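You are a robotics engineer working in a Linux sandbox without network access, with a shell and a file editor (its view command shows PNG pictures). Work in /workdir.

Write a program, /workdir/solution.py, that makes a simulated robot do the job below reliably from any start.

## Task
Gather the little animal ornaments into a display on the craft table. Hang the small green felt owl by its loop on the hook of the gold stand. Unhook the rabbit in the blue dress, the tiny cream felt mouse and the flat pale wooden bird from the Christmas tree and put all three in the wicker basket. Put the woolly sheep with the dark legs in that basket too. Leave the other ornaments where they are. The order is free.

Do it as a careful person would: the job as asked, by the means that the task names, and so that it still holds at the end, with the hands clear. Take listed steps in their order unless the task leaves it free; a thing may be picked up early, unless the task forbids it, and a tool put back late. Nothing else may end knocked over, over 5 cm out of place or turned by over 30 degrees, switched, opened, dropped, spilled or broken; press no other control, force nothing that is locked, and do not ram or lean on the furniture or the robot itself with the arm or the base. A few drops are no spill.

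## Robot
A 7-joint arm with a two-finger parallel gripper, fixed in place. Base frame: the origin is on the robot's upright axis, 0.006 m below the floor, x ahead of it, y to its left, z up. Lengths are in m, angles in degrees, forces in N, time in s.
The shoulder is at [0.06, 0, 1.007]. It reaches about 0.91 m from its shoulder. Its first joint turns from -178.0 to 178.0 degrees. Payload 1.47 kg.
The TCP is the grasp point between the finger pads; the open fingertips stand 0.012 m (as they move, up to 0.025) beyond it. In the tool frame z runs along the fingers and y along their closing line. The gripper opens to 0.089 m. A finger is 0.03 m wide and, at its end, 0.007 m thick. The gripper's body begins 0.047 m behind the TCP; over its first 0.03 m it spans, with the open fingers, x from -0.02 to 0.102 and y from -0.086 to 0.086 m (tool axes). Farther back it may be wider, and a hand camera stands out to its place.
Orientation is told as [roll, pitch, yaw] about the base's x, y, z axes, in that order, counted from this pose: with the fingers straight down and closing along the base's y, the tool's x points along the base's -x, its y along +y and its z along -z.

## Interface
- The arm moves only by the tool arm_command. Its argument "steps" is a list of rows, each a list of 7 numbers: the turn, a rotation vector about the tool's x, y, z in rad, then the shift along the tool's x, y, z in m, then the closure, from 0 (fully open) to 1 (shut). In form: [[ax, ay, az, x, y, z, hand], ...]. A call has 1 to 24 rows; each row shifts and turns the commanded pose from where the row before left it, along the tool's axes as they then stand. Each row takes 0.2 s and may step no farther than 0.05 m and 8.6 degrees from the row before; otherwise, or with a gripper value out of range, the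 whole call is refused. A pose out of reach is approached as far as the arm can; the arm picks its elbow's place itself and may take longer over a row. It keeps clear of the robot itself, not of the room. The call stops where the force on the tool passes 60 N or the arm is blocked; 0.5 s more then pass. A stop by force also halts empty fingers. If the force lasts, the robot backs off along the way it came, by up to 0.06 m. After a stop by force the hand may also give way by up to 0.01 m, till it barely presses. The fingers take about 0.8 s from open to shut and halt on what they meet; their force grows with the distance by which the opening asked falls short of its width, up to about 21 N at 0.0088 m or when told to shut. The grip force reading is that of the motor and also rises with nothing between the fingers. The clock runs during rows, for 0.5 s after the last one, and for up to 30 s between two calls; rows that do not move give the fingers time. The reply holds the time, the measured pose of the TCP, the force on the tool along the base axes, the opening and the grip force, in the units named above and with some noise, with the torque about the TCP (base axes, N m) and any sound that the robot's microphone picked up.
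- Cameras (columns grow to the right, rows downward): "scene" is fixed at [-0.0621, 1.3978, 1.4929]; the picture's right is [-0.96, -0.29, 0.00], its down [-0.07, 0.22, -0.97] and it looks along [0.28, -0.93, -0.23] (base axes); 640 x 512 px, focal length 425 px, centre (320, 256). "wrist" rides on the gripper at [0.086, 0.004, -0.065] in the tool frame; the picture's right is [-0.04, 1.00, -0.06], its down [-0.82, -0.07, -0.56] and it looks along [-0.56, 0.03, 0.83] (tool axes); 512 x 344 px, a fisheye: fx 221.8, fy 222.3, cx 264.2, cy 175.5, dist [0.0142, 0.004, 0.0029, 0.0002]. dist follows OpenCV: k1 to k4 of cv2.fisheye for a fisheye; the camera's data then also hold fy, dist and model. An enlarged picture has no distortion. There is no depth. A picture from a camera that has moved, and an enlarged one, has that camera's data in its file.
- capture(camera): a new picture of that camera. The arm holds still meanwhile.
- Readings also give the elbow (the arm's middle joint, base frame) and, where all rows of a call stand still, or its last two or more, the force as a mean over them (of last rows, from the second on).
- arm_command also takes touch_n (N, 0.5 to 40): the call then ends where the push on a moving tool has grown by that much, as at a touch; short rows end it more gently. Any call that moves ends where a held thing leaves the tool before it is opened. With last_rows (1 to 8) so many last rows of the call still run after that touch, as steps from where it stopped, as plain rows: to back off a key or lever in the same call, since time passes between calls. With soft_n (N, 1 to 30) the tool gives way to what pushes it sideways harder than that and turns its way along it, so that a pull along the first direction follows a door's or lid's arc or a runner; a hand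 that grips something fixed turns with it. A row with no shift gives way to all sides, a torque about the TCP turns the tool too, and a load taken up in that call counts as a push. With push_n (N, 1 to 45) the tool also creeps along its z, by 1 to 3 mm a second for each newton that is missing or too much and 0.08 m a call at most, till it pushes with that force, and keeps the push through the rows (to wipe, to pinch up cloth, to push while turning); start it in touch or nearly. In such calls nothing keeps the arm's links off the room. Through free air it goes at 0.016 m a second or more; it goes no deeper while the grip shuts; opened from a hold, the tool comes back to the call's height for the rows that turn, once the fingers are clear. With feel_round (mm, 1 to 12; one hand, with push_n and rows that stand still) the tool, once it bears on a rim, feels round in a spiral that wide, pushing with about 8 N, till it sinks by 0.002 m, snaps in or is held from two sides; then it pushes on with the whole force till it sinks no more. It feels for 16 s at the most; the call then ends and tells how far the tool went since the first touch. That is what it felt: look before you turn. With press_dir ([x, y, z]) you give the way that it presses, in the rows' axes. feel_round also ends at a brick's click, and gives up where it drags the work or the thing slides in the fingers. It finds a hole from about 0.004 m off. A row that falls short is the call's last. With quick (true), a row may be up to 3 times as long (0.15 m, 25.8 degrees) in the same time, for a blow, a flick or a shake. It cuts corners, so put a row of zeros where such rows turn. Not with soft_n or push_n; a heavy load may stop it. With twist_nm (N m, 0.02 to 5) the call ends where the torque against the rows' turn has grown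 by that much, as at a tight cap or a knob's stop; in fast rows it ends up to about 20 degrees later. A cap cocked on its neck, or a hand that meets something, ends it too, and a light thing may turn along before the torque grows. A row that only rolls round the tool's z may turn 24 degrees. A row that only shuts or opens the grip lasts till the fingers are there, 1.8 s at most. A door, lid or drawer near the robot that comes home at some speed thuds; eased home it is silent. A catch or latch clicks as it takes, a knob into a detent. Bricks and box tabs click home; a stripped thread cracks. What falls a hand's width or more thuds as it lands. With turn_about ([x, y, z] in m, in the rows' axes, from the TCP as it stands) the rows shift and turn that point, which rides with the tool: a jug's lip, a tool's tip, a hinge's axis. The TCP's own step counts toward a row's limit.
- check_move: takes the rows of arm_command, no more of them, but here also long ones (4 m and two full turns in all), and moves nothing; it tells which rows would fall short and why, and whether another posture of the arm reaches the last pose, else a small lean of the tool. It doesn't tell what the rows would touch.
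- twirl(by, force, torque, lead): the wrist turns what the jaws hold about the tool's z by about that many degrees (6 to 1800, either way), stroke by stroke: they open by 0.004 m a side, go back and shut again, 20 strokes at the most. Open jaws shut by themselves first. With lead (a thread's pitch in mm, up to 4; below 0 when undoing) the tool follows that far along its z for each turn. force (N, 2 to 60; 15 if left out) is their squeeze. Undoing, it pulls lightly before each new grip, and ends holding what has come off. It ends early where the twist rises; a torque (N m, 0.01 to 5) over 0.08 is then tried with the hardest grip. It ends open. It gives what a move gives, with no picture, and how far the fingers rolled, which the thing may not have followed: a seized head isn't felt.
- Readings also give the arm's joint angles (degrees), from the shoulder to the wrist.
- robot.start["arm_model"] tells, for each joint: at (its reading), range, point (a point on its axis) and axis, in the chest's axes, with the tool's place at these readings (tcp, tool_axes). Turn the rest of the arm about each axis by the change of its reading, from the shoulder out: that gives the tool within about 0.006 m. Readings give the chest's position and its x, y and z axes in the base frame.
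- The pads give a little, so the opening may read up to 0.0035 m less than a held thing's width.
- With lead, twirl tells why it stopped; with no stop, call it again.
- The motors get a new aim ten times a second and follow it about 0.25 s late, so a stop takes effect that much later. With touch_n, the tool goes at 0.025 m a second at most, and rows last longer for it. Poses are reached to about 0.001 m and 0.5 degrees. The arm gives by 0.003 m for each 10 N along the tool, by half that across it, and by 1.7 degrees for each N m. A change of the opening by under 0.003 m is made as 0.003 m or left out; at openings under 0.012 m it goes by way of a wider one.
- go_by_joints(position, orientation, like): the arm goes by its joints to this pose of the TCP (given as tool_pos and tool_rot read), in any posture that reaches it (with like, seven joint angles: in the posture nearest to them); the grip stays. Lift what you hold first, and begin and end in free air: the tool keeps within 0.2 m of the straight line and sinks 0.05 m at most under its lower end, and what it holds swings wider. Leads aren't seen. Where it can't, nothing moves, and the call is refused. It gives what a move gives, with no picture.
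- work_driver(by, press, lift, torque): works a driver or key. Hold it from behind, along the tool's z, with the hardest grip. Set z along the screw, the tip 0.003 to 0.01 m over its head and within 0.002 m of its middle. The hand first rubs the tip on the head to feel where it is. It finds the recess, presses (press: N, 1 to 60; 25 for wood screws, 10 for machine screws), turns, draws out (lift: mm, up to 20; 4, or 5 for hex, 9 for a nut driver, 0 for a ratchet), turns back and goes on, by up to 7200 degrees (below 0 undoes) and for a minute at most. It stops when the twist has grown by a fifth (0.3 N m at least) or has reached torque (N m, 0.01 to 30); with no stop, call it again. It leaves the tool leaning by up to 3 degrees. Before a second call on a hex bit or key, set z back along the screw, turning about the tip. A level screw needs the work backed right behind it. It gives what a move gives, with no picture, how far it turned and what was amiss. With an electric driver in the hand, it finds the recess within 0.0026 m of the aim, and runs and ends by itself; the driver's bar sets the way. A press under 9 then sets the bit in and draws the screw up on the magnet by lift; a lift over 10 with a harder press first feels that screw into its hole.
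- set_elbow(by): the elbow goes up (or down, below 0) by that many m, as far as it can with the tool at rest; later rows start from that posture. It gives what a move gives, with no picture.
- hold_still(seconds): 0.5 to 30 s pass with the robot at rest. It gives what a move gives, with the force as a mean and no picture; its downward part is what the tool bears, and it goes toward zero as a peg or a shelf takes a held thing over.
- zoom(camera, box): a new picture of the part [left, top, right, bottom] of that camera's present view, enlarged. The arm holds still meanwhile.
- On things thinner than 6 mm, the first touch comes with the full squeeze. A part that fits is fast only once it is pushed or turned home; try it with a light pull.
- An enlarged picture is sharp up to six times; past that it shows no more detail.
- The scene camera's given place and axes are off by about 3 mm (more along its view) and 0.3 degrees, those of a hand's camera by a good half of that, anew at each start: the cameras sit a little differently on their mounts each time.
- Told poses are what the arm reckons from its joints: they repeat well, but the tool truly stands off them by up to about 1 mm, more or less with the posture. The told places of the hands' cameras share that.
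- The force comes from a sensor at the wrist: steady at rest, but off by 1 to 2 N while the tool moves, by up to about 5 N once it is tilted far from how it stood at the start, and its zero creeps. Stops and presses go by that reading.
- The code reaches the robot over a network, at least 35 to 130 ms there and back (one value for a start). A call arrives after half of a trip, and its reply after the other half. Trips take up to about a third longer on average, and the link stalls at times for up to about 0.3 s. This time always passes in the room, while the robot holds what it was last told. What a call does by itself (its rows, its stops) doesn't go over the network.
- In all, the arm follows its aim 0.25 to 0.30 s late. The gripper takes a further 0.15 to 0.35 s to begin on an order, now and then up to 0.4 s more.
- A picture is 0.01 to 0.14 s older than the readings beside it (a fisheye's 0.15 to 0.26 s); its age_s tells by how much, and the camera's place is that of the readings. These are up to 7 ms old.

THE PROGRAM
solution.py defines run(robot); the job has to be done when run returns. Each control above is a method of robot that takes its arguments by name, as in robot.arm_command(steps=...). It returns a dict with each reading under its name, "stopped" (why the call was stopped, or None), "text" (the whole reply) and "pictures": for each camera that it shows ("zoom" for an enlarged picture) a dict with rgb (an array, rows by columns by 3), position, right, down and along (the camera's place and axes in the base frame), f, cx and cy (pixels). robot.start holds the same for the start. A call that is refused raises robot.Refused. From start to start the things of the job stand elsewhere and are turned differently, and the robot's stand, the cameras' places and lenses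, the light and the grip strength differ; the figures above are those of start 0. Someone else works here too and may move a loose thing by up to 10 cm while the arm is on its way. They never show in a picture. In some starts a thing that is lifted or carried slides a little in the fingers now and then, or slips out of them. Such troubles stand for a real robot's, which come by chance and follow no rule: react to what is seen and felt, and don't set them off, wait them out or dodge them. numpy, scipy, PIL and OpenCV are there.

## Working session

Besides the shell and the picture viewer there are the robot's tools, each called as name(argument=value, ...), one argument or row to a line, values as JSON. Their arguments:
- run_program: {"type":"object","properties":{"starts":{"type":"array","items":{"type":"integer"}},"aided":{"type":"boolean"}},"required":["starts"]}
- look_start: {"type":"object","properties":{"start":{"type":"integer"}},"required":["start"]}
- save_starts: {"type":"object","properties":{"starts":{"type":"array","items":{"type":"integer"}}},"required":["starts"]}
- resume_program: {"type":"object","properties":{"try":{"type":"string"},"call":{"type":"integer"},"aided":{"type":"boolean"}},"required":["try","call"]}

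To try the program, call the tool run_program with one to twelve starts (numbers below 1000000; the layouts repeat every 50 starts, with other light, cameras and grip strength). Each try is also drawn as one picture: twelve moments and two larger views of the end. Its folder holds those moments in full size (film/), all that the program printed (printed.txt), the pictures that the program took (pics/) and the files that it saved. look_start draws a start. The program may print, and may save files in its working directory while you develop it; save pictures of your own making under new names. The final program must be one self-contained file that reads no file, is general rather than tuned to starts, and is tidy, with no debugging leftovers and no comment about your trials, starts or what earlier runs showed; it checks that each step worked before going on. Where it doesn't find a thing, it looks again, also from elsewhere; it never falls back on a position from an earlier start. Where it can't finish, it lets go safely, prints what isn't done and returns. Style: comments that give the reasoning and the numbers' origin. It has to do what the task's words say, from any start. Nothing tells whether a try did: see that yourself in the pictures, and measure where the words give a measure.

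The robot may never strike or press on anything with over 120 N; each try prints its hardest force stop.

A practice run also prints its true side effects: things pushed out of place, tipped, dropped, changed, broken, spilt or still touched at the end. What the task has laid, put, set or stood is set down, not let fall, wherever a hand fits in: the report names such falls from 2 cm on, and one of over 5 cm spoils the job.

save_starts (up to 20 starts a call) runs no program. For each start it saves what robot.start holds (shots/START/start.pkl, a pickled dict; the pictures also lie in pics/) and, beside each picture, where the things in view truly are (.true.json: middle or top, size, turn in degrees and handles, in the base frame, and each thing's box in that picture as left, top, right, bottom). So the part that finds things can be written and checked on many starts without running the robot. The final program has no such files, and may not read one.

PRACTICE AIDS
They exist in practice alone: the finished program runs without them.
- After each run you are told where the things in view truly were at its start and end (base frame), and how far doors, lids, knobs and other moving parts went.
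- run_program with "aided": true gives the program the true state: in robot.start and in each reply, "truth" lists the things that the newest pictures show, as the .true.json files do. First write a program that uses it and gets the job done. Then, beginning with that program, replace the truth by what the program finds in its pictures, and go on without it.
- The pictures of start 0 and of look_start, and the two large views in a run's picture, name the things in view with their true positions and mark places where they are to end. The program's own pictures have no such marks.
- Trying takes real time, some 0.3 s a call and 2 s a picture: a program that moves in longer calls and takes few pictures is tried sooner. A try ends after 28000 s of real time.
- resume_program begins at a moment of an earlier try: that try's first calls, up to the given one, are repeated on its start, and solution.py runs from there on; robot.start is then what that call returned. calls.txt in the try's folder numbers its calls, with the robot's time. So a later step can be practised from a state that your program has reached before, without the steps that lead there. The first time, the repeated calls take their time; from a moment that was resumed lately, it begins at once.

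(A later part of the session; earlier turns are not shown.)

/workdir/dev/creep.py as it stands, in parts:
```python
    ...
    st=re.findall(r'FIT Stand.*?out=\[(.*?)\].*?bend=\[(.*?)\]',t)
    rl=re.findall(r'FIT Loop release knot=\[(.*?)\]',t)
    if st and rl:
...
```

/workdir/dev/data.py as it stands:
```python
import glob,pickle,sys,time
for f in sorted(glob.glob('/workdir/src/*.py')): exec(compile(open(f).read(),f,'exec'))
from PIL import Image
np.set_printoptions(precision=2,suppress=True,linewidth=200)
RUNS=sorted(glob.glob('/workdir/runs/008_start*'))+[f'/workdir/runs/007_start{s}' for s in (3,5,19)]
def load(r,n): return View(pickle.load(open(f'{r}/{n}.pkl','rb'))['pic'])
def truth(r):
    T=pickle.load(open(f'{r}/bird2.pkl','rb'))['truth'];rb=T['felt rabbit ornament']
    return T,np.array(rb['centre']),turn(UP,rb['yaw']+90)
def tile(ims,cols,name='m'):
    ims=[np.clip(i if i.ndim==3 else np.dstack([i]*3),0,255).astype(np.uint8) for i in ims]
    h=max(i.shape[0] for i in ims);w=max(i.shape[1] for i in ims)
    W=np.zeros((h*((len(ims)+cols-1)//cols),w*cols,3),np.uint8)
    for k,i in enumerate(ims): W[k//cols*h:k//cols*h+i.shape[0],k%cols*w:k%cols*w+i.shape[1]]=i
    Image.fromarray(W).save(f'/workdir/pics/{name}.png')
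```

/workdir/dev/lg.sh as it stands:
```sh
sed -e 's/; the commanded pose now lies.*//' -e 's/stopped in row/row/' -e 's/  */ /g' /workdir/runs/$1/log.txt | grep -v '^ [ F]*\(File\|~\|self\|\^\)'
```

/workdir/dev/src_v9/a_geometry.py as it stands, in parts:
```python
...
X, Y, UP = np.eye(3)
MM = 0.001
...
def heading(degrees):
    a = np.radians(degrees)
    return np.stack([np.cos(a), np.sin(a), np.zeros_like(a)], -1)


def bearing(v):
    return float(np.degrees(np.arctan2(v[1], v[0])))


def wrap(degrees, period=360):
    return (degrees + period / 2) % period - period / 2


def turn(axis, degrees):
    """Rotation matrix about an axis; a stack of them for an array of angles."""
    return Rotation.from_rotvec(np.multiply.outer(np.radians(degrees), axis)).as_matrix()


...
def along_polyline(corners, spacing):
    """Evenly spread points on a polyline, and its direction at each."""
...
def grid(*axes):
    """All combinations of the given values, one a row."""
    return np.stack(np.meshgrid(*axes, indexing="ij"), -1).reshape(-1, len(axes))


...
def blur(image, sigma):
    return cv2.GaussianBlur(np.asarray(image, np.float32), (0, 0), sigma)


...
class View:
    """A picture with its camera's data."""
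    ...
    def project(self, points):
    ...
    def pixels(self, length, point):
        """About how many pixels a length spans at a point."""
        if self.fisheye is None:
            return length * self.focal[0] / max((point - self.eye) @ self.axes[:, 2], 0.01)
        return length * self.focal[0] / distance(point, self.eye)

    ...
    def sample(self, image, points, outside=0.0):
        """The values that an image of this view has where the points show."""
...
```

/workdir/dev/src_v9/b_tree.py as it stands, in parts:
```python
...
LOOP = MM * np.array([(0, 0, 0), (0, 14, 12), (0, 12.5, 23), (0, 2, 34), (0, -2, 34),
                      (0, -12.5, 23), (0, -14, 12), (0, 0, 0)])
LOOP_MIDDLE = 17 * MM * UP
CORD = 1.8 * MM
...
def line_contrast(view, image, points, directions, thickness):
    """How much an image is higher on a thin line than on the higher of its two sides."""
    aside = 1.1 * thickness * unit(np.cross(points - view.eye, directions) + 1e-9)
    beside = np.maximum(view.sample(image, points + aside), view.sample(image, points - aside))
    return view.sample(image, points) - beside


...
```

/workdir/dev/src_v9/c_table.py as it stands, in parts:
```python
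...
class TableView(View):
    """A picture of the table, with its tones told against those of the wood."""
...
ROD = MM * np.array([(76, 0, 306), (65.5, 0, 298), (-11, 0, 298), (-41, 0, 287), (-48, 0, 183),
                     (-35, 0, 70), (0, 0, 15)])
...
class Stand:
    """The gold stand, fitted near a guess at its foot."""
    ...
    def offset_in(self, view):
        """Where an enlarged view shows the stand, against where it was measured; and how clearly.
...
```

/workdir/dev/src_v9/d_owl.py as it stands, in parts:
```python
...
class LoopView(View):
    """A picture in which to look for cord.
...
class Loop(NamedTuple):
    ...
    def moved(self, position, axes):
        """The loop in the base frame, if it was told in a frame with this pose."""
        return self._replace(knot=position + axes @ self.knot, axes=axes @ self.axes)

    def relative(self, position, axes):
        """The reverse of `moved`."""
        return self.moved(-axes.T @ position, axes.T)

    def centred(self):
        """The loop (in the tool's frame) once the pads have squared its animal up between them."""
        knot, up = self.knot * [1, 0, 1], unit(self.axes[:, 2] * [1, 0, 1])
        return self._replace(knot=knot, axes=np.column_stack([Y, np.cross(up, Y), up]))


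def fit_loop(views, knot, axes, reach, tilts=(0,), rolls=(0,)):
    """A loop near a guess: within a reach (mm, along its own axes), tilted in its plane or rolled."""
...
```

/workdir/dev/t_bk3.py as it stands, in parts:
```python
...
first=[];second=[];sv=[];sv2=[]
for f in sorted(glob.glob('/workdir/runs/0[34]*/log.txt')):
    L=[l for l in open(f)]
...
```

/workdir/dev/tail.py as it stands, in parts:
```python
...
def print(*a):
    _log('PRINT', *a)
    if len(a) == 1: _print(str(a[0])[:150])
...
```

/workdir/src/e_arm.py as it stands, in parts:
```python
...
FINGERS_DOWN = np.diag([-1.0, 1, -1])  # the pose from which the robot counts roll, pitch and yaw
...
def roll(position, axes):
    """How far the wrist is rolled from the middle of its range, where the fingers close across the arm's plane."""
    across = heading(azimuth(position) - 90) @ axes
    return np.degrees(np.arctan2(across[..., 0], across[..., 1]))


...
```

View /workdir/pics/m.png

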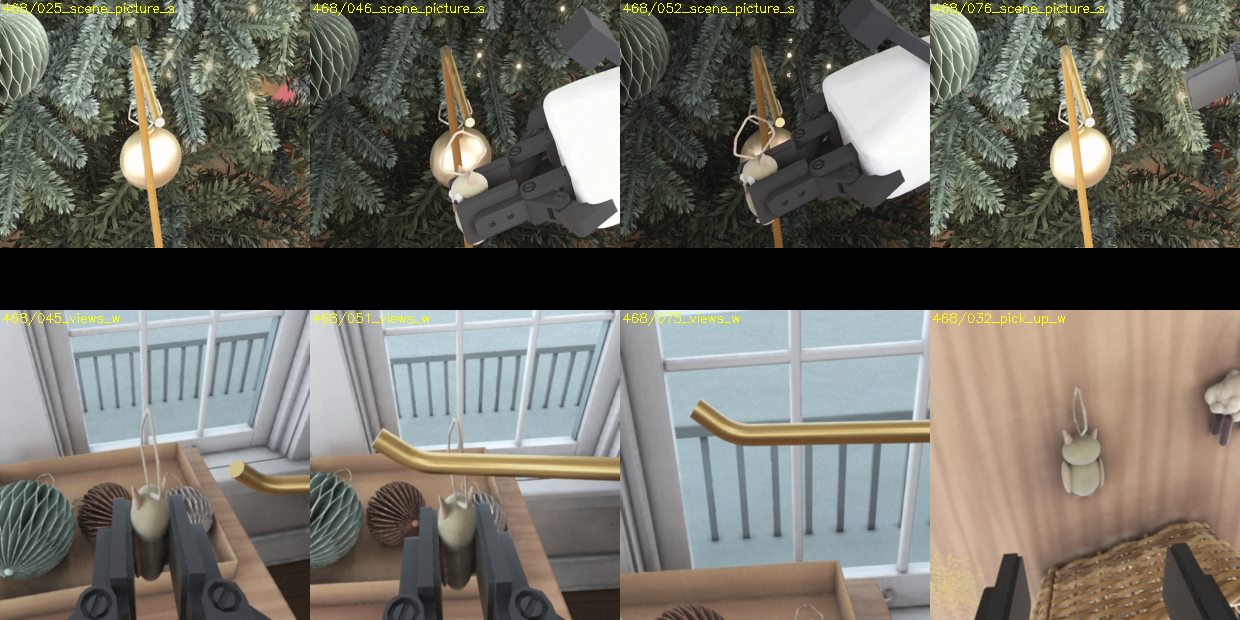

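```bash
cd /workdir/dev; cat > t_468.py <<'E'
from data import *
r='/workdir/runs/082_start468/'
P=lambda n:pickle.load(open(glob.glob(r+n+'*')[0],'rb'))
st=Stand([TableView(P(n)['pic']) for n in('020','022','024')],np.array([.581,.453,.758]))
b=TableView(P('025')['pic']);off,cl=st.offset_in(b);print(off*1e3,cl)
ims=[]
def draw(v,pts,im,c):
    for p in v.project(pts): cv2.circle(im,tuple(np.int32(p)),1,c,-1)
for n,knot in(('025',None),('046',[.523,.531,1.058]),('052',[.553,.501,1.041])):
    v=View(P(n)['pic']);v.eye-=off;im=np.uint8(v.rgb).copy()
    draw(v,along_polyline(st.foot+ROD@turn(UP,st.yaw).T,.004)[0],im,(255,0,0))
    if knot: draw(v,np.array(knot)+along_polyline(LOOP,.002)[0]@turn(UP,st.yaw).T,im,(0,255,255));draw(v,np.array([P(n)['p']]),im,(255,0,255))
    ims.append(im[50:450,150:500])
tile(ims,3)
E
python3 t_468.py
```

```text
[ 1.64 -2.4   6.45] 0.7805672287940979
```

View /workdir/pics/m.png

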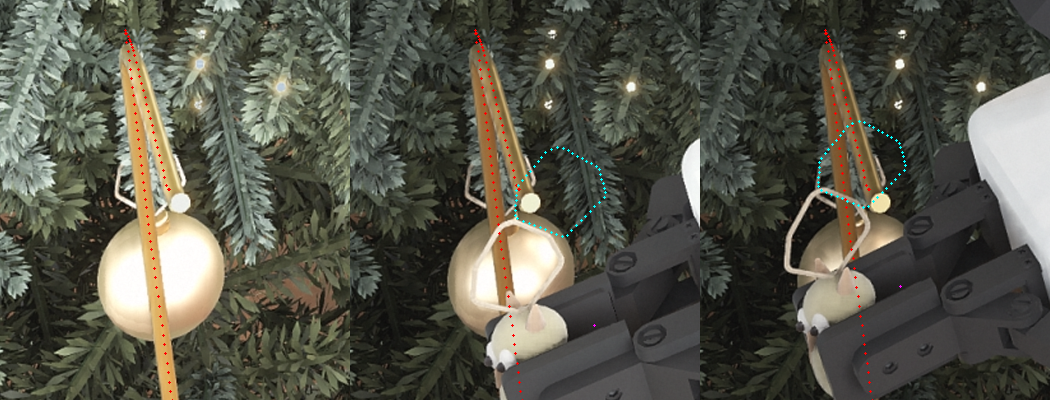

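```bash
cd /workdir/dev; cat > t_st.py <<'E'
from data import *
import re
T={452:(.502,.495,1.071,-152),453:(.719,.054,1.061,-158),455:(.76,.032,1.069,161),460:(.491,.744,1.069,-114),462:(.63,.553,1.064,-129),463:(.746,.093,1.069,164),464:(.803,.018,1.055,163),465:(.553,.463,1.054,-117),466:(.565,.597,1.056,-142),467:(.765,.052,1.067,-163),468:(.553,.486,1.061,-148),469:(.444,.563,1.067,-120)}
def stand_of(run):
    l=[l for l in open(run+'/log.txt') if 'FIT Stand' in l][-1]
    st=Stand.__new__(Stand);g=lambda k:np.array(re.search(k+r'=\[(.*?)\]',l)[1].split(),float)
    st.foot,st.tip,st.bend,st.out=g('foot'),g('tip'),g('bend'),g('out');st.yaw=bearing(st.out);st.score=float(re.search(r'score=([\d.]+)',l)[1]);return st
if __name__=='__main__':
  for s,t in T.items():
    r=f'/workdir/runs/082_start{s}';st=stand_of(r);R=turn(UP,t[3]+270)
    b=TableView(pickle.load(open(sorted(glob.glob(r+'/*scene_picture*'))[0],'rb'))['pic']);off,cl=st.offset_in(b)
    print(s,st.score,((st.bend-t[:3])@R*1e3).round(1),round(wrap(st.yaw-t[3]-270),1),(off@R*1e3).round(1),round(cl,2),*re.findall(r'measured.*seen=(.*)',open(r+'/log.txt').read()))
  r='/workdir/runs/082_start468';st=stand_of(r);ims=[]
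  for f in sorted(glob.glob(r+'/*look_at_stand*')):
    v=View(pickle.load(open(f,'rb'))['pic']);im=np.uint8(v.rgb).copy()
    for p in v.project(along_polyline(st.foot+ROD@turn(UP,st.yaw).T,.004)[0]): cv2.circle(im,tuple(np.int32(p)),1,(255,0,0),-1)
    ims.append(cv2.resize(im,(420,420)))
  tile(ims,3)
E
python3 t_st.py
```

```text
452 0.91 [21.9 -1.4 -6. ] 0.6 [ 1.1 -0.8 -3.2] 0.82 [0.499 0.865] [0.458 0.907]
453 0.91 [21.1 -6.4 -5. ] -0.6 [5.4 3.6 6.4] 0.54 [0.694 0.916] [0.782 0.9  ]
455 0.92 [21.2 -0.1 -4. ] -0.6 [-6.8 10.4  1.2] 0.96
460 0.96 [22.3 -1.  -1. ] -0.3 [ 2.   6.1 -5.8] 0.93 [0.655 0.612] [0.788 0.722]
462 0.88 [20.5 -1.4 -2. ] 0.0 [-2.5 -2.4  3.4] 0.8 [0.87  0.927] [0.912 0.926]
463 0.92 [22.7 -2.9 -4. ] -0.3 [-2.1  3.4  4.6] 0.84 [0.655 0.896] [0.705 0.896]
464 0.91 [23.1 -0.3 -6. ] 0.3 [-3.   7.5  8.5] 0.9 [0.761 0.946] [0.729 0.898]
465 0.97 [19.2 -2.5 -7. ] 0.1 [-1.8 -0.6  0.9] 0.68 [0.695 0.85 ] [0.823 0.836]
466 0.88 [19.   1.6  2. ] -0.8 [  3.4   0.1 -10.3] 0.85 [0.568 0.909] [0.717 0.907]
467 0.95 [22.1  0.6 -1. ] 0.4 [-0.3 -5.6 -0.3] 0.94 [0.507 0.83 ] [0.816 0.746]
468 0.88 [22.2 -7.9 -5. ] -1.2 [-3.1 -0.4  6.7] 0.78 [0.583 0.273] [0.487 0.387]
469 0.94 [21.5  0.8 -5. ] 0.2 [-5.6 -2.2  1.5] 0.73 [0.543 0.934] [0.762 0.847]
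```

View /workdir/pics/m.png

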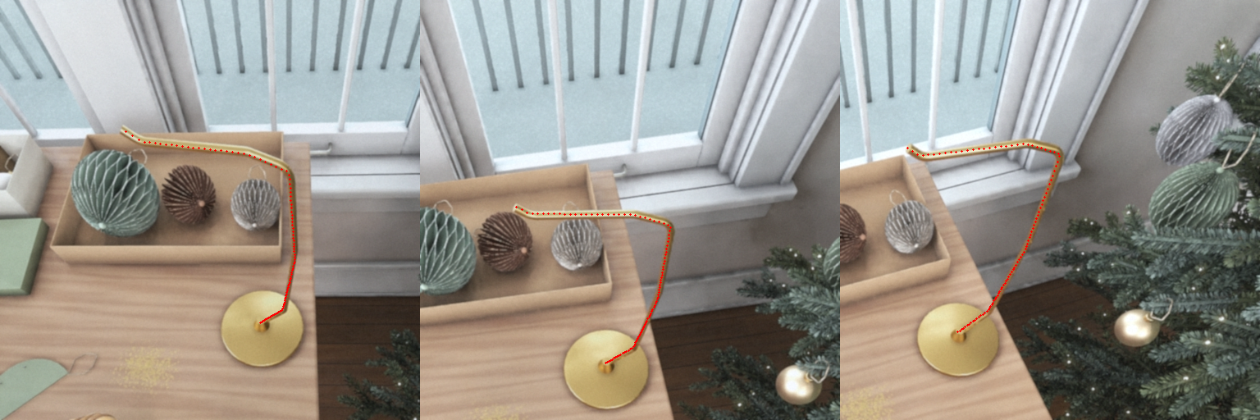

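```bash
cd /workdir/dev; cat > t_468b.py <<'E'
from t_st import *
def ax(d): return Rotation.from_euler("xyz", d["rot"], degrees=True).as_matrix() @ FINGERS_DOWN
for s in T:
    r=f'/workdir/runs/082_start{s}';st=stand_of(r)
    S=[pickle.load(open(f,'rb')) for f in sorted(glob.glob(r+'/*scene_picture*'))];W=[pickle.load(open(f,'rb')) for f in sorted(glob.glob(r+'/*views_w*'))]
    if len(S)<3: continue
    b=TableView(S[0]['pic']);off,cl=st.offset_in(b)
    for k in (0,1):
        d=W[k];R=ax(d);p=np.array(d['p'])
        sc=LoopView(S[k+1]['pic'],b);sc.eye-=off
        g=Loop(np.array([.026,0,.02]),np.column_stack([Y,UP,X]),0).centred().moved(p,R)
        o=[]
        for reach in (15,24):
            f=fit_loop([LoopView(d['pic']),sc],g.knot,g.axes,(3,reach,reach),tilts=np.arange(-36,37,12)).relative(p,R)
            o+=[(1e3*(f.knot+f.axes@LOOP_MIDDLE)).round(),round(np.degrees(np.arcsin(f.axes[2,2]))),f.seen,'|']
        print(s,k,*o)
E
python3 t_468b.py; sh lg.sh 082_start468 | grep -A6 'fit:owl/1' | cut -c1-150
```

```text
452 0 [36. -1. 13.] -5 [0.62 0.79] | [36. -1. 13.] -5 [0.62 0.79] |
452 1 [35.  1. 14.] -5 [0.37 0.94] | [35.  1. 14.] -5 [0.37 0.94] |
453 0 [49. -2. 25.] -1 [0.66 0.91] | [49. -2. 25.] -1 [0.66 0.91] |
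453 1 [48. -2. 25.] 3 [0.8  0.89] | [48. -2. 25.] 3 [0.8  0.89] |
 FIT Lying fit:owl/1 likeness=0.73 middle=[0.389 0.346 0.776] yaw=309.97 origin=[0.405 0.326 0.776]
33 pick_up:1371 t47 [0.387 0.347 0.832] [ 34 13 13 126 -4 42 102] [ 0.1 -0.1 -0.3] 0.058 0.1
34 pick_up:1373 t50 [0.388 0.347 0.78 ] [ 35 20 11 127 -7 34 104] [-0.2 -0.4 0.9] 0.058 0.0 row 12: TOUCH
35 pick_up:1378 t51 [0.388 0.348 0.785] [ 35 19 12 126 -6 35 104] [ 0. 0. -0.1] 0.058 0.1
36 take:794 t53 [0.388 0.348 0.785] [ 35 19 12 126 -6 35 104] [ 0.1 -0.1 0.9] 0.0171 27.5
37 take:795 t54 [0.388 0.348 0.785] [ 35 19 12 126 -6 35 104] [-0.2 -0.2 1.2] 0.0168 27.7
38 pick_up:1381 t56 [0.388 0.346 0.832] [ 34 13 12 126 -4 42 102] [ 0.3 -0.1 -0.2] 0.0168 28.0Traceback (most recent call last):
  File "/workdir/dev/t_468b.py", line 9, in <module>
    d=W[k];R=ax(d);p=np.array(d['p'])
      ~^^^
IndexError: list index out of range
```

```bash
cd /workdir/dev; sed -i 's/if len(S)<3: continue/if len(W)<2: continue/' t_468b.py; python3 t_468b.py | tail -18
```

```text
460 0 [43. -1. 10.] -3 [0.54 0.75] | [43. -1. 10.] -3 [0.54 0.75] |
460 1 [43.  1.  9.] -3 [0.79 0.72] | [43.  1.  9.] -3 [0.79 0.72] |
462 0 [41.  3. 12.] -7 [0.85 0.92] | [41.  3. 12.] -7 [0.85 0.92] |
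462 1 [42.  3. 12.] -6 [0.83 0.95] | [42.  3. 12.] -6 [0.83 0.95] |
463 0 [43. -0. 14.] -5 [0.67 0.91] | [43. -0. 14.] -5 [0.67 0.91] |
463 1 [43. -0. 14.] -5 [0.71 0.9 ] | [43. -0. 14.] -5 [0.71 0.9 ] |
464 0 [40. -2. 12.] -7 [0.74 0.96] | [40. -2. 12.] -7 [0.74 0.96] |
464 1 [40. -2. 11.] -9 [0.69 0.91] | [40. -2. 11.] -9 [0.69 0.91] |
465 0 [36. -0. 14.] -9 [0.59 0.87] | [36. -0. 14.] -9 [0.59 0.87] |
465 1 [37.  0. 14.] -5 [0.83 0.83] | [37.  0. 14.] -5 [0.83 0.83] |
466 0 [51.  0.  7.] -7 [0.59 0.92] | [51.  0.  7.] -7 [0.59 0.92] |
466 1 [50.  1.  6.] -7 [0.73 0.91] | [50.  1.  6.] -7 [0.73 0.91] |
467 0 [45. -1. 13.] -2 [0.65 0.83] | [45. -1. 13.] -2 [0.65 0.83] |
467 1 [45.  0. 12.] -1 [0.79 0.75] | [45.  0. 12.] -1 [0.79 0.75] |
468 0 [55.  3. 22.] -14 [0.62 0.23] | [56.  3. 25.] 1 [0.57 0.29] |
468 1 [31.  3. 17.] -7 [0.23 0.89] | [34. -1. 18.] -4 [0.22 0.88] |
469 0 [39.  0. 10.] -9 [0.54 0.93] | [39.  0. 10.] -9 [0.54 0.93] |
469 1 [40.  0. 10.] -3 [0.76 0.86] | [40.  0. 10.] -3 [0.76 0.86] |
```

```bash
cd /workdir/dev; cat > t_sil0.py <<'E'
from t_st import *
ims=[]
for s in (452,460,462,463,464,467):
    r=f'/workdir/runs/082_start{s}';st=stand_of(r)
    v=View(pickle.load(open(sorted(glob.glob(r+'/*sliding_w*'))[-1],'rb'))['pic'])
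    z,a=np.arange(-5,75,1/6),np.arange(-20,50,1/6)
    pts=st.bend-MM*grid(z,a)@[UP,st.out]
    im=np.uint8(v.sample(v.rgb,pts).reshape(len(z),len(a),3)).copy()
    for zz in range(0,75,10):
        for aa in range(-20,50,10): cv2.circle(im,((aa+20)*6,(zz+5)*6),1,(255,0,0),-1)
    ims.append(im)
tile(ims,3)
E
python3 t_sil0.py
```

```text
(no output)
```

View /workdir/pics/m.png

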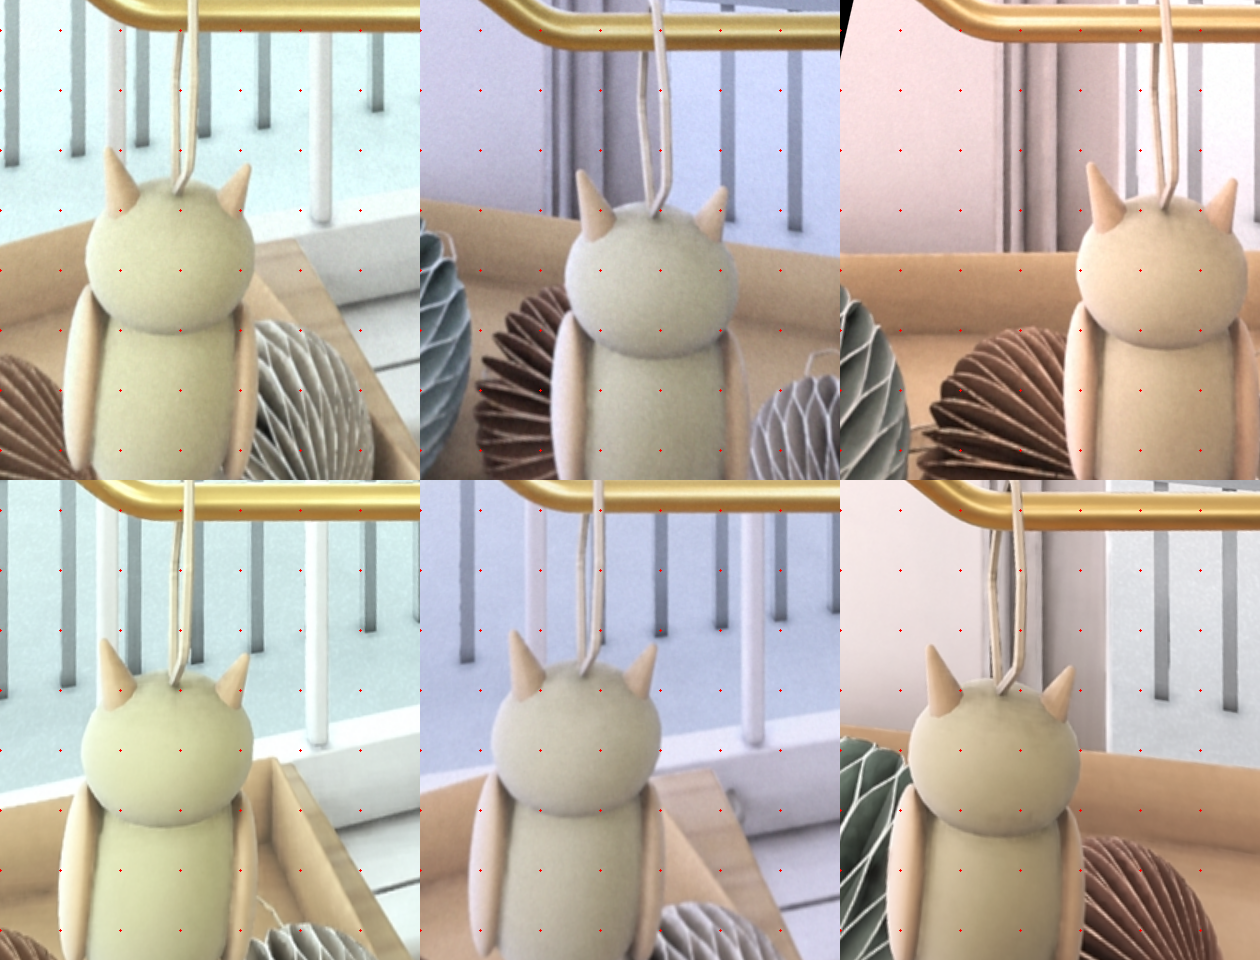

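```bash
cd /workdir/dev; cat >> ../src/d_owl.py <<'E'


def hanging_owl(view, stand):
    """How far behind the hook's bend an owl's head shows best, and how clearly (1 at best).

    Its loop, seen edge on, is too like any upright line of the room to tell that it hangs there.
    """
    plane = np.array([-stand.out, -UP])
    normals = heading(np.arange(0.0, 360, 7.5))[:, :2] @ plane
    head = normals * MM * [14, 14, 13]

    def score(rows):
        outline = (stand.bend + rows @ plane)[:, None] + head
        # An edge across the outline counts for it, and one along it against: pleated paper has both.
        across, along = (np.linalg.norm(view.sample(view.marks, outline + MM * way)
                                        - view.sample(view.marks, outline - MM * way), axis=-1)
                         for way in (normals, np.roll(normals, 12, 0)))
        return (np.tanh(across / 0.15) - np.tanh(along / 0.15)).mean(1)

    rows = MM * grid(np.arange(-10, 70, 0.5), np.arange(34, 49))  # its middle hangs 41 mm under the rod
    scores = score(rows)
    return rows[np.argmax(scores), 0], scores.max()
E
cat > t_sil.py <<'E'
from t_st import *
import inspect
src=open('/workdir/src/d_owl.py').read().split('def hanging_owl')[1].replace('return rows[np.argmax(scores), 0], scores.max()','i=np.argmax(scores);return rows[i]*1e3,scores[i],scores[np.abs(rows[:,0]-rows[i,0])>.005].max()')
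exec('def ho'+src)
if __name__=='__main__':
  for s in T:
    r=f'/workdir/runs/082_start{s}';st=stand_of(r)
    o=[ho(LoopView(pickle.load(open(f,'rb'))['pic']),st) for f in sorted(glob.glob(r+'/*sliding_w*'))]
    if o: print(s,*['%.1f>%.1f'%(a[0][0],b[0][0]) for a,b in zip(o[::2],o[1::2])],'z',min(a[0][1] for a in o),max(a[0][1] for a in o),'sc %.2f..%.2f other %.2f'%(min(a[1] for a in o),max(a[1] for a in o),max(a[2] for a in o)))
  res=[]
  for r in sorted(glob.glob('/workdir/runs/04[0-8]*')):
    try: L=open(r+'/log.txt').read()
    except: continue
    if 'FIT Loop release' not in L: continue
    f=sorted(glob.glob(r+'/*views_w*'))
    if f: o=ho(LoopView(pickle.load(open(f[-1],'rb'))['pic']),stand_of(r));res.append((round(o[1],2),round(o[2],2),r[-12:],o[0]))
  print(len(res));[print(*x) for x in sorted(res,key=lambda x:x[0])[:10]];print(max(x[1] for x in res))
E
python3 t_sil.py
```

```text
452 14.5>14.5 7.5>7.5 z 38.0 38.0 sc 0.34..0.38 other 0.13
453 23.0>29.0 23.0>30.5 25.5>32.0 24.0>29.5 23.5>31.0 24.0>30.0 7.0>7.0 24.0>31.5 9.5>10.0 24.5>32.0 z 39.0 41.0 sc 0.30..0.36 other 0.22
460 21.0>25.5 27.5>32.0 27.5>32.5 27.0>32.5 18.5>19.0 z 41.0 42.0 sc 0.30..0.34 other 0.19
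462 12.0>11.5 18.5>18.0 16.5>17.0 9.0>8.5 23.5>23.5 11.5>11.5 30.0>34.5 10.0>9.5 30.5>35.0 29.5>34.0 z 39.0 41.0 sc 0.30..0.36 other 0.21
463 12.5>12.0 7.0>7.5 z 40.0 40.0 sc 0.35..0.39 other 0.16
464 11.0>11.5 5.5>5.5 z 38.0 39.0 sc 0.32..0.41 other 0.14
465 28.0>36.0 33.0>40.5 19.5>19.5 z 38.0 39.0 sc 0.32..0.37 other 0.22
466 11.0>11.0 z 42.0 42.0 sc 0.39..0.40 other 0.19
467 15.5>14.5 7.0>7.0 7.0>6.5 6.0>6.5 6.0>6.0 4.5>6.0 7.0>6.0 6.5>6.0 5.5>6.0 4.5>6.5 z 40.0 42.0 sc 0.30..0.35 other 0.14
468 69.5>69.5 69.5>69.5 z 40.0 41.0 sc 0.14..0.15 other 0.15
469 13.5>13.5 8.5>8.5 7.5>8.0 8.5>8.0 9.5>8.0 8.5>8.0 8.0>8.0 8.5>8.0 z 38.0 41.0 sc 0.29..0.36 other 0.21
33
0.25 0.16 043_start372 [10. 39.]
0.27 0.16 045_start372 [12.5 37. ]
0.28 0.14 044_start167 [15.5 41. ]
0.29 0.26 045_start152 [12. 38.]
0.29 0.21 045_start360 [24.5 40. ]
0.3 0.22 041_start360 [19.5 37. ]
0.3 0.25 042_start372 [14. 37.]
0.32 0.16 044_start160 [10. 40.]
0.33 0.29 041_start355 [12.5 41. ]
0.33 0.16 041_start369 [12. 39.]
0.3
```

```bash
cd /workdir/dev; cat > t_sil2.py <<'E'
from t_sil import *
D=[]
for r in sorted(glob.glob('/workdir/runs/082*'))+sorted(glob.glob('/workdir/runs/04[0-8]*'))+sorted(glob.glob('/workdir/runs/03[6-9]*')):
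    try: L=open(r+'/log.txt').read()
    except: continue
    f=sorted(glob.glob(r+'/*sliding_w*'))[:3:2] or ('FIT Loop release' in L and sorted(glob.glob(r+'/*views_w*'))[-1:])
    for x in f or []:
        v=LoopView(pickle.load(open(x,'rb'))['pic']);st=stand_of(r);D.append((v,st,ho(v,st)[0] if '468' not in r else np.array([999,0]),r[-12:]))
print(len(D))
rows=MM*grid(np.arange(-30,80,0.5),np.arange(34,49))
for d,k,w,ell in [(1,.15,1,(14,13)),(1,.08,1,(14,13)),(1,.05,1,(14,13)),(1.5,.1,1,(14,13)),(1,.08,1,(14,12.5)),(1,.08,1,(14.3,13.3)),(1,.08,0,(14,13)),(1.3,.05,0,(14,13)),(1,.03,0,(14,13)),(1,.04,-1,(14,13)),(.7,.04,-1,(14,13)),(1,.02,-1,(14,13))]:
    pos=[];neg=[]
    for v,st,at,r in D:
        plane=np.array([-st.out,-UP]);n=heading(np.arange(0.,360,7.5))[:,:2]@plane;head=n*MM*[ell[0],ell[0],ell[1]]
        o=(st.bend+rows@plane)[:,None]+head
        m=blur(v.marks,v.pixels(d*MM*.8,st.bend)) if w<0 else v.marks;e=.5 if w<0 else d
        a,b=(np.linalg.norm(v.sample(m,o+e*MM*x)-v.sample(m,o-e*MM*x),axis=-1) for x in(n,np.roll(n,12,0)))
        s=((np.tanh(a/k)-w*np.tanh(b/k)) if w>0 else (a*a-b*b)/(a*a+b*b+k*k)).mean(1)
        far=np.abs(rows[:,0]*1e3-at[0])
        if at[0]<900: pos.append(s[far<3].max())
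        neg.append(s[far>30].max())
    print(d,k,w,ell,'pos',np.sort(pos)[:3],round(np.median(pos),2),'neg',np.sort(neg)[-3:],round(np.median(neg),2))
E
python3 t_sil2.py
```

```text
76
1 0.15 1 (14, 13) pos [0.25 0.27 0.28] 0.34 neg [0.28 0.28 0.29] 0.19
1 0.08 1 (14, 13) pos [0.2  0.2  0.21] 0.27 neg [0.29 0.3  0.3 ] 0.18
1 0.05 1 (14, 13) pos [0.13 0.14 0.14] 0.2 neg [0.28 0.28 0.29] 0.18
1.5 0.1 1 (14, 13) pos [0.18 0.19 0.19] 0.24 neg [0.33 0.34 0.36] 0.21
1 0.08 1 (14, 12.5) pos [0.2  0.21 0.21] 0.29 neg [0.27 0.28 0.33] 0.18
1 0.08 1 (14.3, 13.3) pos [0.17 0.18 0.18] 0.24 neg [0.28 0.29 0.3 ] 0.19
1 0.08 0 (14, 13) pos [0.42 0.42 0.43] 0.52 neg [0.45 0.48 0.49] 0.28
1.3 0.05 0 (14, 13) pos [0.4  0.42 0.42] 0.5 neg [0.48 0.49 0.53] 0.32
1 0.03 0 (14, 13) pos [0.45 0.46 0.46] 0.56 neg [0.47 0.5  0.5 ] 0.32
1 0.04 -1 (14, 13) pos [0.33 0.33 0.34] 0.43 neg [0.43 0.46 0.49] 0.27
0.7 0.04 -1 (14, 13) pos [0.39 0.4  0.41] 0.5 neg [0.45 0.45 0.48] 0.27
1 0.02 -1 (14, 13) pos [0.36 0.37 0.39] 0.48 neg [0.45 0.49 0.52] 0.31
```

```bash
cd /workdir/dev; cat > t_sil3.py <<'E'
from t_sil import *
ims=[]
for s in (452,460,467):
    r=f'/workdir/runs/082_start{s}';st=stand_of(r)
    v=LoopView(pickle.load(open(sorted(glob.glob(r+'/*sliding_w*'))[-1],'rb'))['pic']);at=ho(v,st)[0]
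    plane=np.array([-st.out,-UP]);c=st.bend+MM*at@plane
    g=np.arange(-20,20,.1);im=np.uint8(v.sample(v.rgb,c+MM*grid(g,g)[:,::-1]@plane).reshape(400,400,3)).copy()
    n2=heading(np.arange(0.,360,7.5))[:,:2];n=n2@plane;o=c+n*MM*[14,14,13]
    a,b=(np.linalg.norm(v.sample(v.marks,o+MM*x)-v.sample(v.marks,o-MM*x),axis=-1) for x in(n,np.roll(n,12,0)))
    for p,x in zip(n2*[140,130]+200,(a*a-b*b)/(a*a+b*b+.05**2)): cv2.circle(im,tuple(np.int32(p)),3,(255*int(x<.5),0,255*int(x>.5)),-1)
    ims.append(im)
print(a,b)
tile(ims,3)
E
python3 t_sil3.py
```

```text
[0.31 0.31 0.33 0.3  0.32 0.21 0.53 0.09 0.1  0.15 0.21 0.28 0.28 0.25 0.28 0.25 0.21 0.12 0.32 0.88 0.84 0.68 0.14 0.38 0.09 0.1  0.14 0.14 0.15 0.17 0.2  0.11 0.14 0.31 0.36 0.28 0.2  0.21 0.23
 0.29 0.2  0.15 0.04 0.38 0.21 0.17 0.16 0.18] [0.09 0.04 0.08 0.06 0.15 0.54 0.39 0.14 0.06 0.05 0.12 0.11 0.07 0.05 0.1  0.05 0.06 0.03 0.11 0.2  0.14 0.05 0.03 0.02 0.02 0.   0.01 0.01 0.02 0.28 0.25 0.21 0.27 0.38 0.08 0.04 0.11 0.16 0.04
 0.03 0.32 0.16 0.12 0.4  0.03 0.02 0.09 0.4 ]
```

View /workdir/pics/m.png

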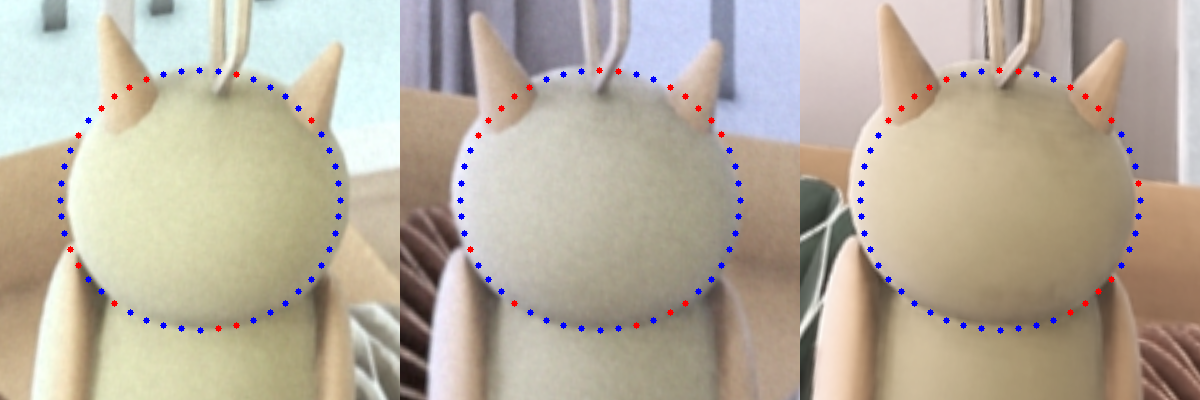

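```bash
cd /workdir/dev; python3 - <<'E'
s=open('t_sil2.py').read().split('for d,k,w,ell')[0]+'''
for d,k,p,ears in [(.5,.02,4,0),(.5,.02,8,0),(.5,.01,16,0),(.8,.01,8,0),(.8,.01,16,0),(.5,.02,8,1),(.8,.01,8,1),(.8,.01,16,1),(.8,.005,16,1),(1,.005,16,1),(.8,.005,32,1)]:
    pos=[];neg=[]
    for v,st,at,r in D:
        an=np.arange(0.,360,7.5)
        if ears: an=an[np.abs(np.abs(an-270)-37)>16]
        plane=np.array([-st.out,-UP]);n,t=(heading(an+x)[:,:2]@plane for x in(0,90));head=n*MM*[14,14,13]
        o=(st.bend+rows@plane)[:,None]+head
        m=blur(v.marks,v.pixels(d*MM,st.bend));e=.5
        a,b=(((v.sample(m,o+e*MM*x)-v.sample(m,o-e*MM*x))**2).sum(-1) for x in(n,t))
        s=((a/(a+b+k*k))**p).mean(1)
        far=np.abs(rows[:,0]*1e3-at[0])
        if at[0]<900: pos.append(s[far<3].max())
        neg.append(s[far>8].max())
    print(d,k,p,ears,'pos',np.sort(pos)[:3],round(np.median(pos),2),'neg',np.sort(neg)[-3:],round(np.median(neg),2))
'''
open('t_sil2.py','w').write(s)
E
python3 t_sil2.py
```

```text
76
0.5 0.02 4 0 pos [0.44 0.45 0.46] 0.53 neg [0.5 0.5 0.5] 0.32
0.5 0.02 8 0 pos [0.32 0.32 0.32] 0.41 neg [0.38 0.38 0.4 ] 0.23
0.5 0.01 16 0 pos [0.24 0.25 0.27] 0.35 neg [0.31 0.32 0.33] 0.2
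0.8 0.01 8 0 pos [0.25 0.29 0.3 ] 0.37 neg [0.4  0.4  0.41] 0.27
0.8 0.01 16 0 pos [0.15 0.19 0.19] 0.26 neg [0.31 0.32 0.33] 0.2
0.5 0.02 8 1 pos [0.36 0.39 0.39] 0.48 neg [0.38 0.41 0.41] 0.29
0.8 0.01 8 1 pos [0.3  0.36 0.36] 0.44 neg [0.41 0.42 0.42] 0.32
0.8 0.01 16 1 pos [0.18 0.23 0.24] 0.31 neg [0.32 0.33 0.35] 0.24
0.8 0.005 16 1 pos [0.21 0.25 0.26] 0.34 neg [0.34 0.35 0.37] 0.26
1 0.005 16 1 pos [0.17 0.21 0.23] 0.29 neg [0.36 0.36 0.39] 0.26
0.8 0.005 32 1 pos [0.13 0.17 0.17] 0.24 neg [0.28 0.29 0.29] 0.2
```

```bash
cd /workdir/dev; python3 - <<'E'
p='/workdir/src/d_owl.py';s=open(p).read().split('\n\ndef hanging_owl')[0]
s+='''

def cord_on_rod(view, stand):
    """How far behind the bend a cord breaks the rod's gold, and by how much (in yellowness).

    Anywhere else a loop seen edge on is too like the upright lines of the room behind it.
    """
    rod = along_polyline(stand.foot + ROD[:3] @ turn(UP, stand.yaw).T, 0.25 * MM)[0][12:]
    lines = rod + MM * np.arange(-10, 10, 0.5)[:, None, None] * UP
    # The rod shows within a few millimetres of where it was measured; only its yellowest 3 mm are used.
    lines = lines[np.argsort(view.sample(view.gold, lines).mean(1))[-6:]]
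    breaks = line_contrast(view, -view.gold, lines, UP, 1.3 * CORD).mean(0)
    return (stand.bend - rod[np.argmax(breaks)]) @ stand.out, breaks.max()
'''
open(p,'w').write(s)
E
cat > t_sil.py <<'E'
from t_st import *
src=open('/workdir/src/d_owl.py').read().split('def cord_on_rod')[1].replace('stand.out, breaks.max()','stand.out*1e3, breaks.max(), breaks[np.abs(np.arange(len(breaks))-np.argmax(breaks))>16].max()')
exec('def ho'+src)
if __name__=='__main__':
  for s in T:
    r=f'/workdir/runs/082_start{s}';st=stand_of(r)
    o=[ho(TableView(pickle.load(open(f,'rb'))['pic']),st) for f in sorted(glob.glob(r+'/*sliding_w*'))]
    if o: print(s,*['%.1f>%.1f'%(a[0],b[0]) for a,b in zip(o[::2],o[1::2])],'sc %.2f..%.2f other %.2f'%(min(a[1] for a in o),max(a[1] for a in o),max(a[2] for a in o)))
  res=[]
  for r in sorted(glob.glob('/workdir/runs/0[34]*'))+sorted(glob.glob('/workdir/runs/082*')):
    try: L=open(r+'/log.txt').read()
    except: continue
    if 'FIT Loop release' not in L: continue
    f=sorted(glob.glob(r+'/*views_w*'))
    if f: o=ho(TableView(pickle.load(open(f[-1],'rb'))['pic']),stand_of(r));res.append((round(o[1],2),round(o[2],2),r[-12:],round(o[0],1)))
  print(len(res));[print(*x) for x in sorted(res,key=lambda x:x[0])[:8]];print(max(x[1] for x in res))
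E
python3 t_sil.py
```

```text
452 15.5>15.5 11.3>11.8 sc 0.39..0.40 other 0.01
453 23.7>29.4 24.7>31.7 25.4>31.4 24.4>30.4 24.2>30.4 25.4>31.2 7.2>7.2 24.7>30.9 11.7>12.2 25.2>31.2 sc 0.41..0.44 other 0.01
460 20.8>25.8 28.0>32.8 28.0>33.0 27.3>32.3 19.3>19.5 sc 0.44..0.49 other 0.02
462 11.1>10.8 18.3>18.3 16.8>17.1 9.6>9.3 23.6>23.6 11.3>11.6 30.1>34.6 10.1>9.8 30.1>34.8 29.3>34.1 sc 0.33..0.34 other 0.01
463 14.4>13.6 10.9>10.9 sc 0.43..0.44 other 0.00
464 12.2>12.2 9.5>9.5 sc 0.42..0.44 other 0.01
465 28.2>35.9 32.9>40.4 19.9>20.2 sc 0.44..0.48 other 0.02
466 12.2>12.0 sc 0.49..0.49 other 0.01
467 15.7>15.0 10.0>9.7 10.2>9.7 8.7>9.7 9.0>9.2 7.7>9.2 9.5>9.2 9.0>9.0 8.2>9.2 8.0>9.2 sc 0.40..0.46 other 0.00
468 25.1>34.4 36.6>22.9 sc 0.00..0.01 other 0.00
469 13.5>13.7 12.5>12.5 11.7>12.0 12.5>12.2 12.7>12.0 12.5>12.0 12.2>12.0 12.5>12.2 sc 0.41..0.43 other 0.01
63
0.01 0.01 082_start468 18.6
0.34 0.0 037_start261 10.9
0.34 0.01 038_start308 13.9
0.35 0.0 037_start262 7.6
0.36 0.0 038_start324 10.6
0.36 0.01 041_start357 10.7
0.36 0.0 045_start403 8.7
0.36 0.0 045_start409 14.1
0.02
```

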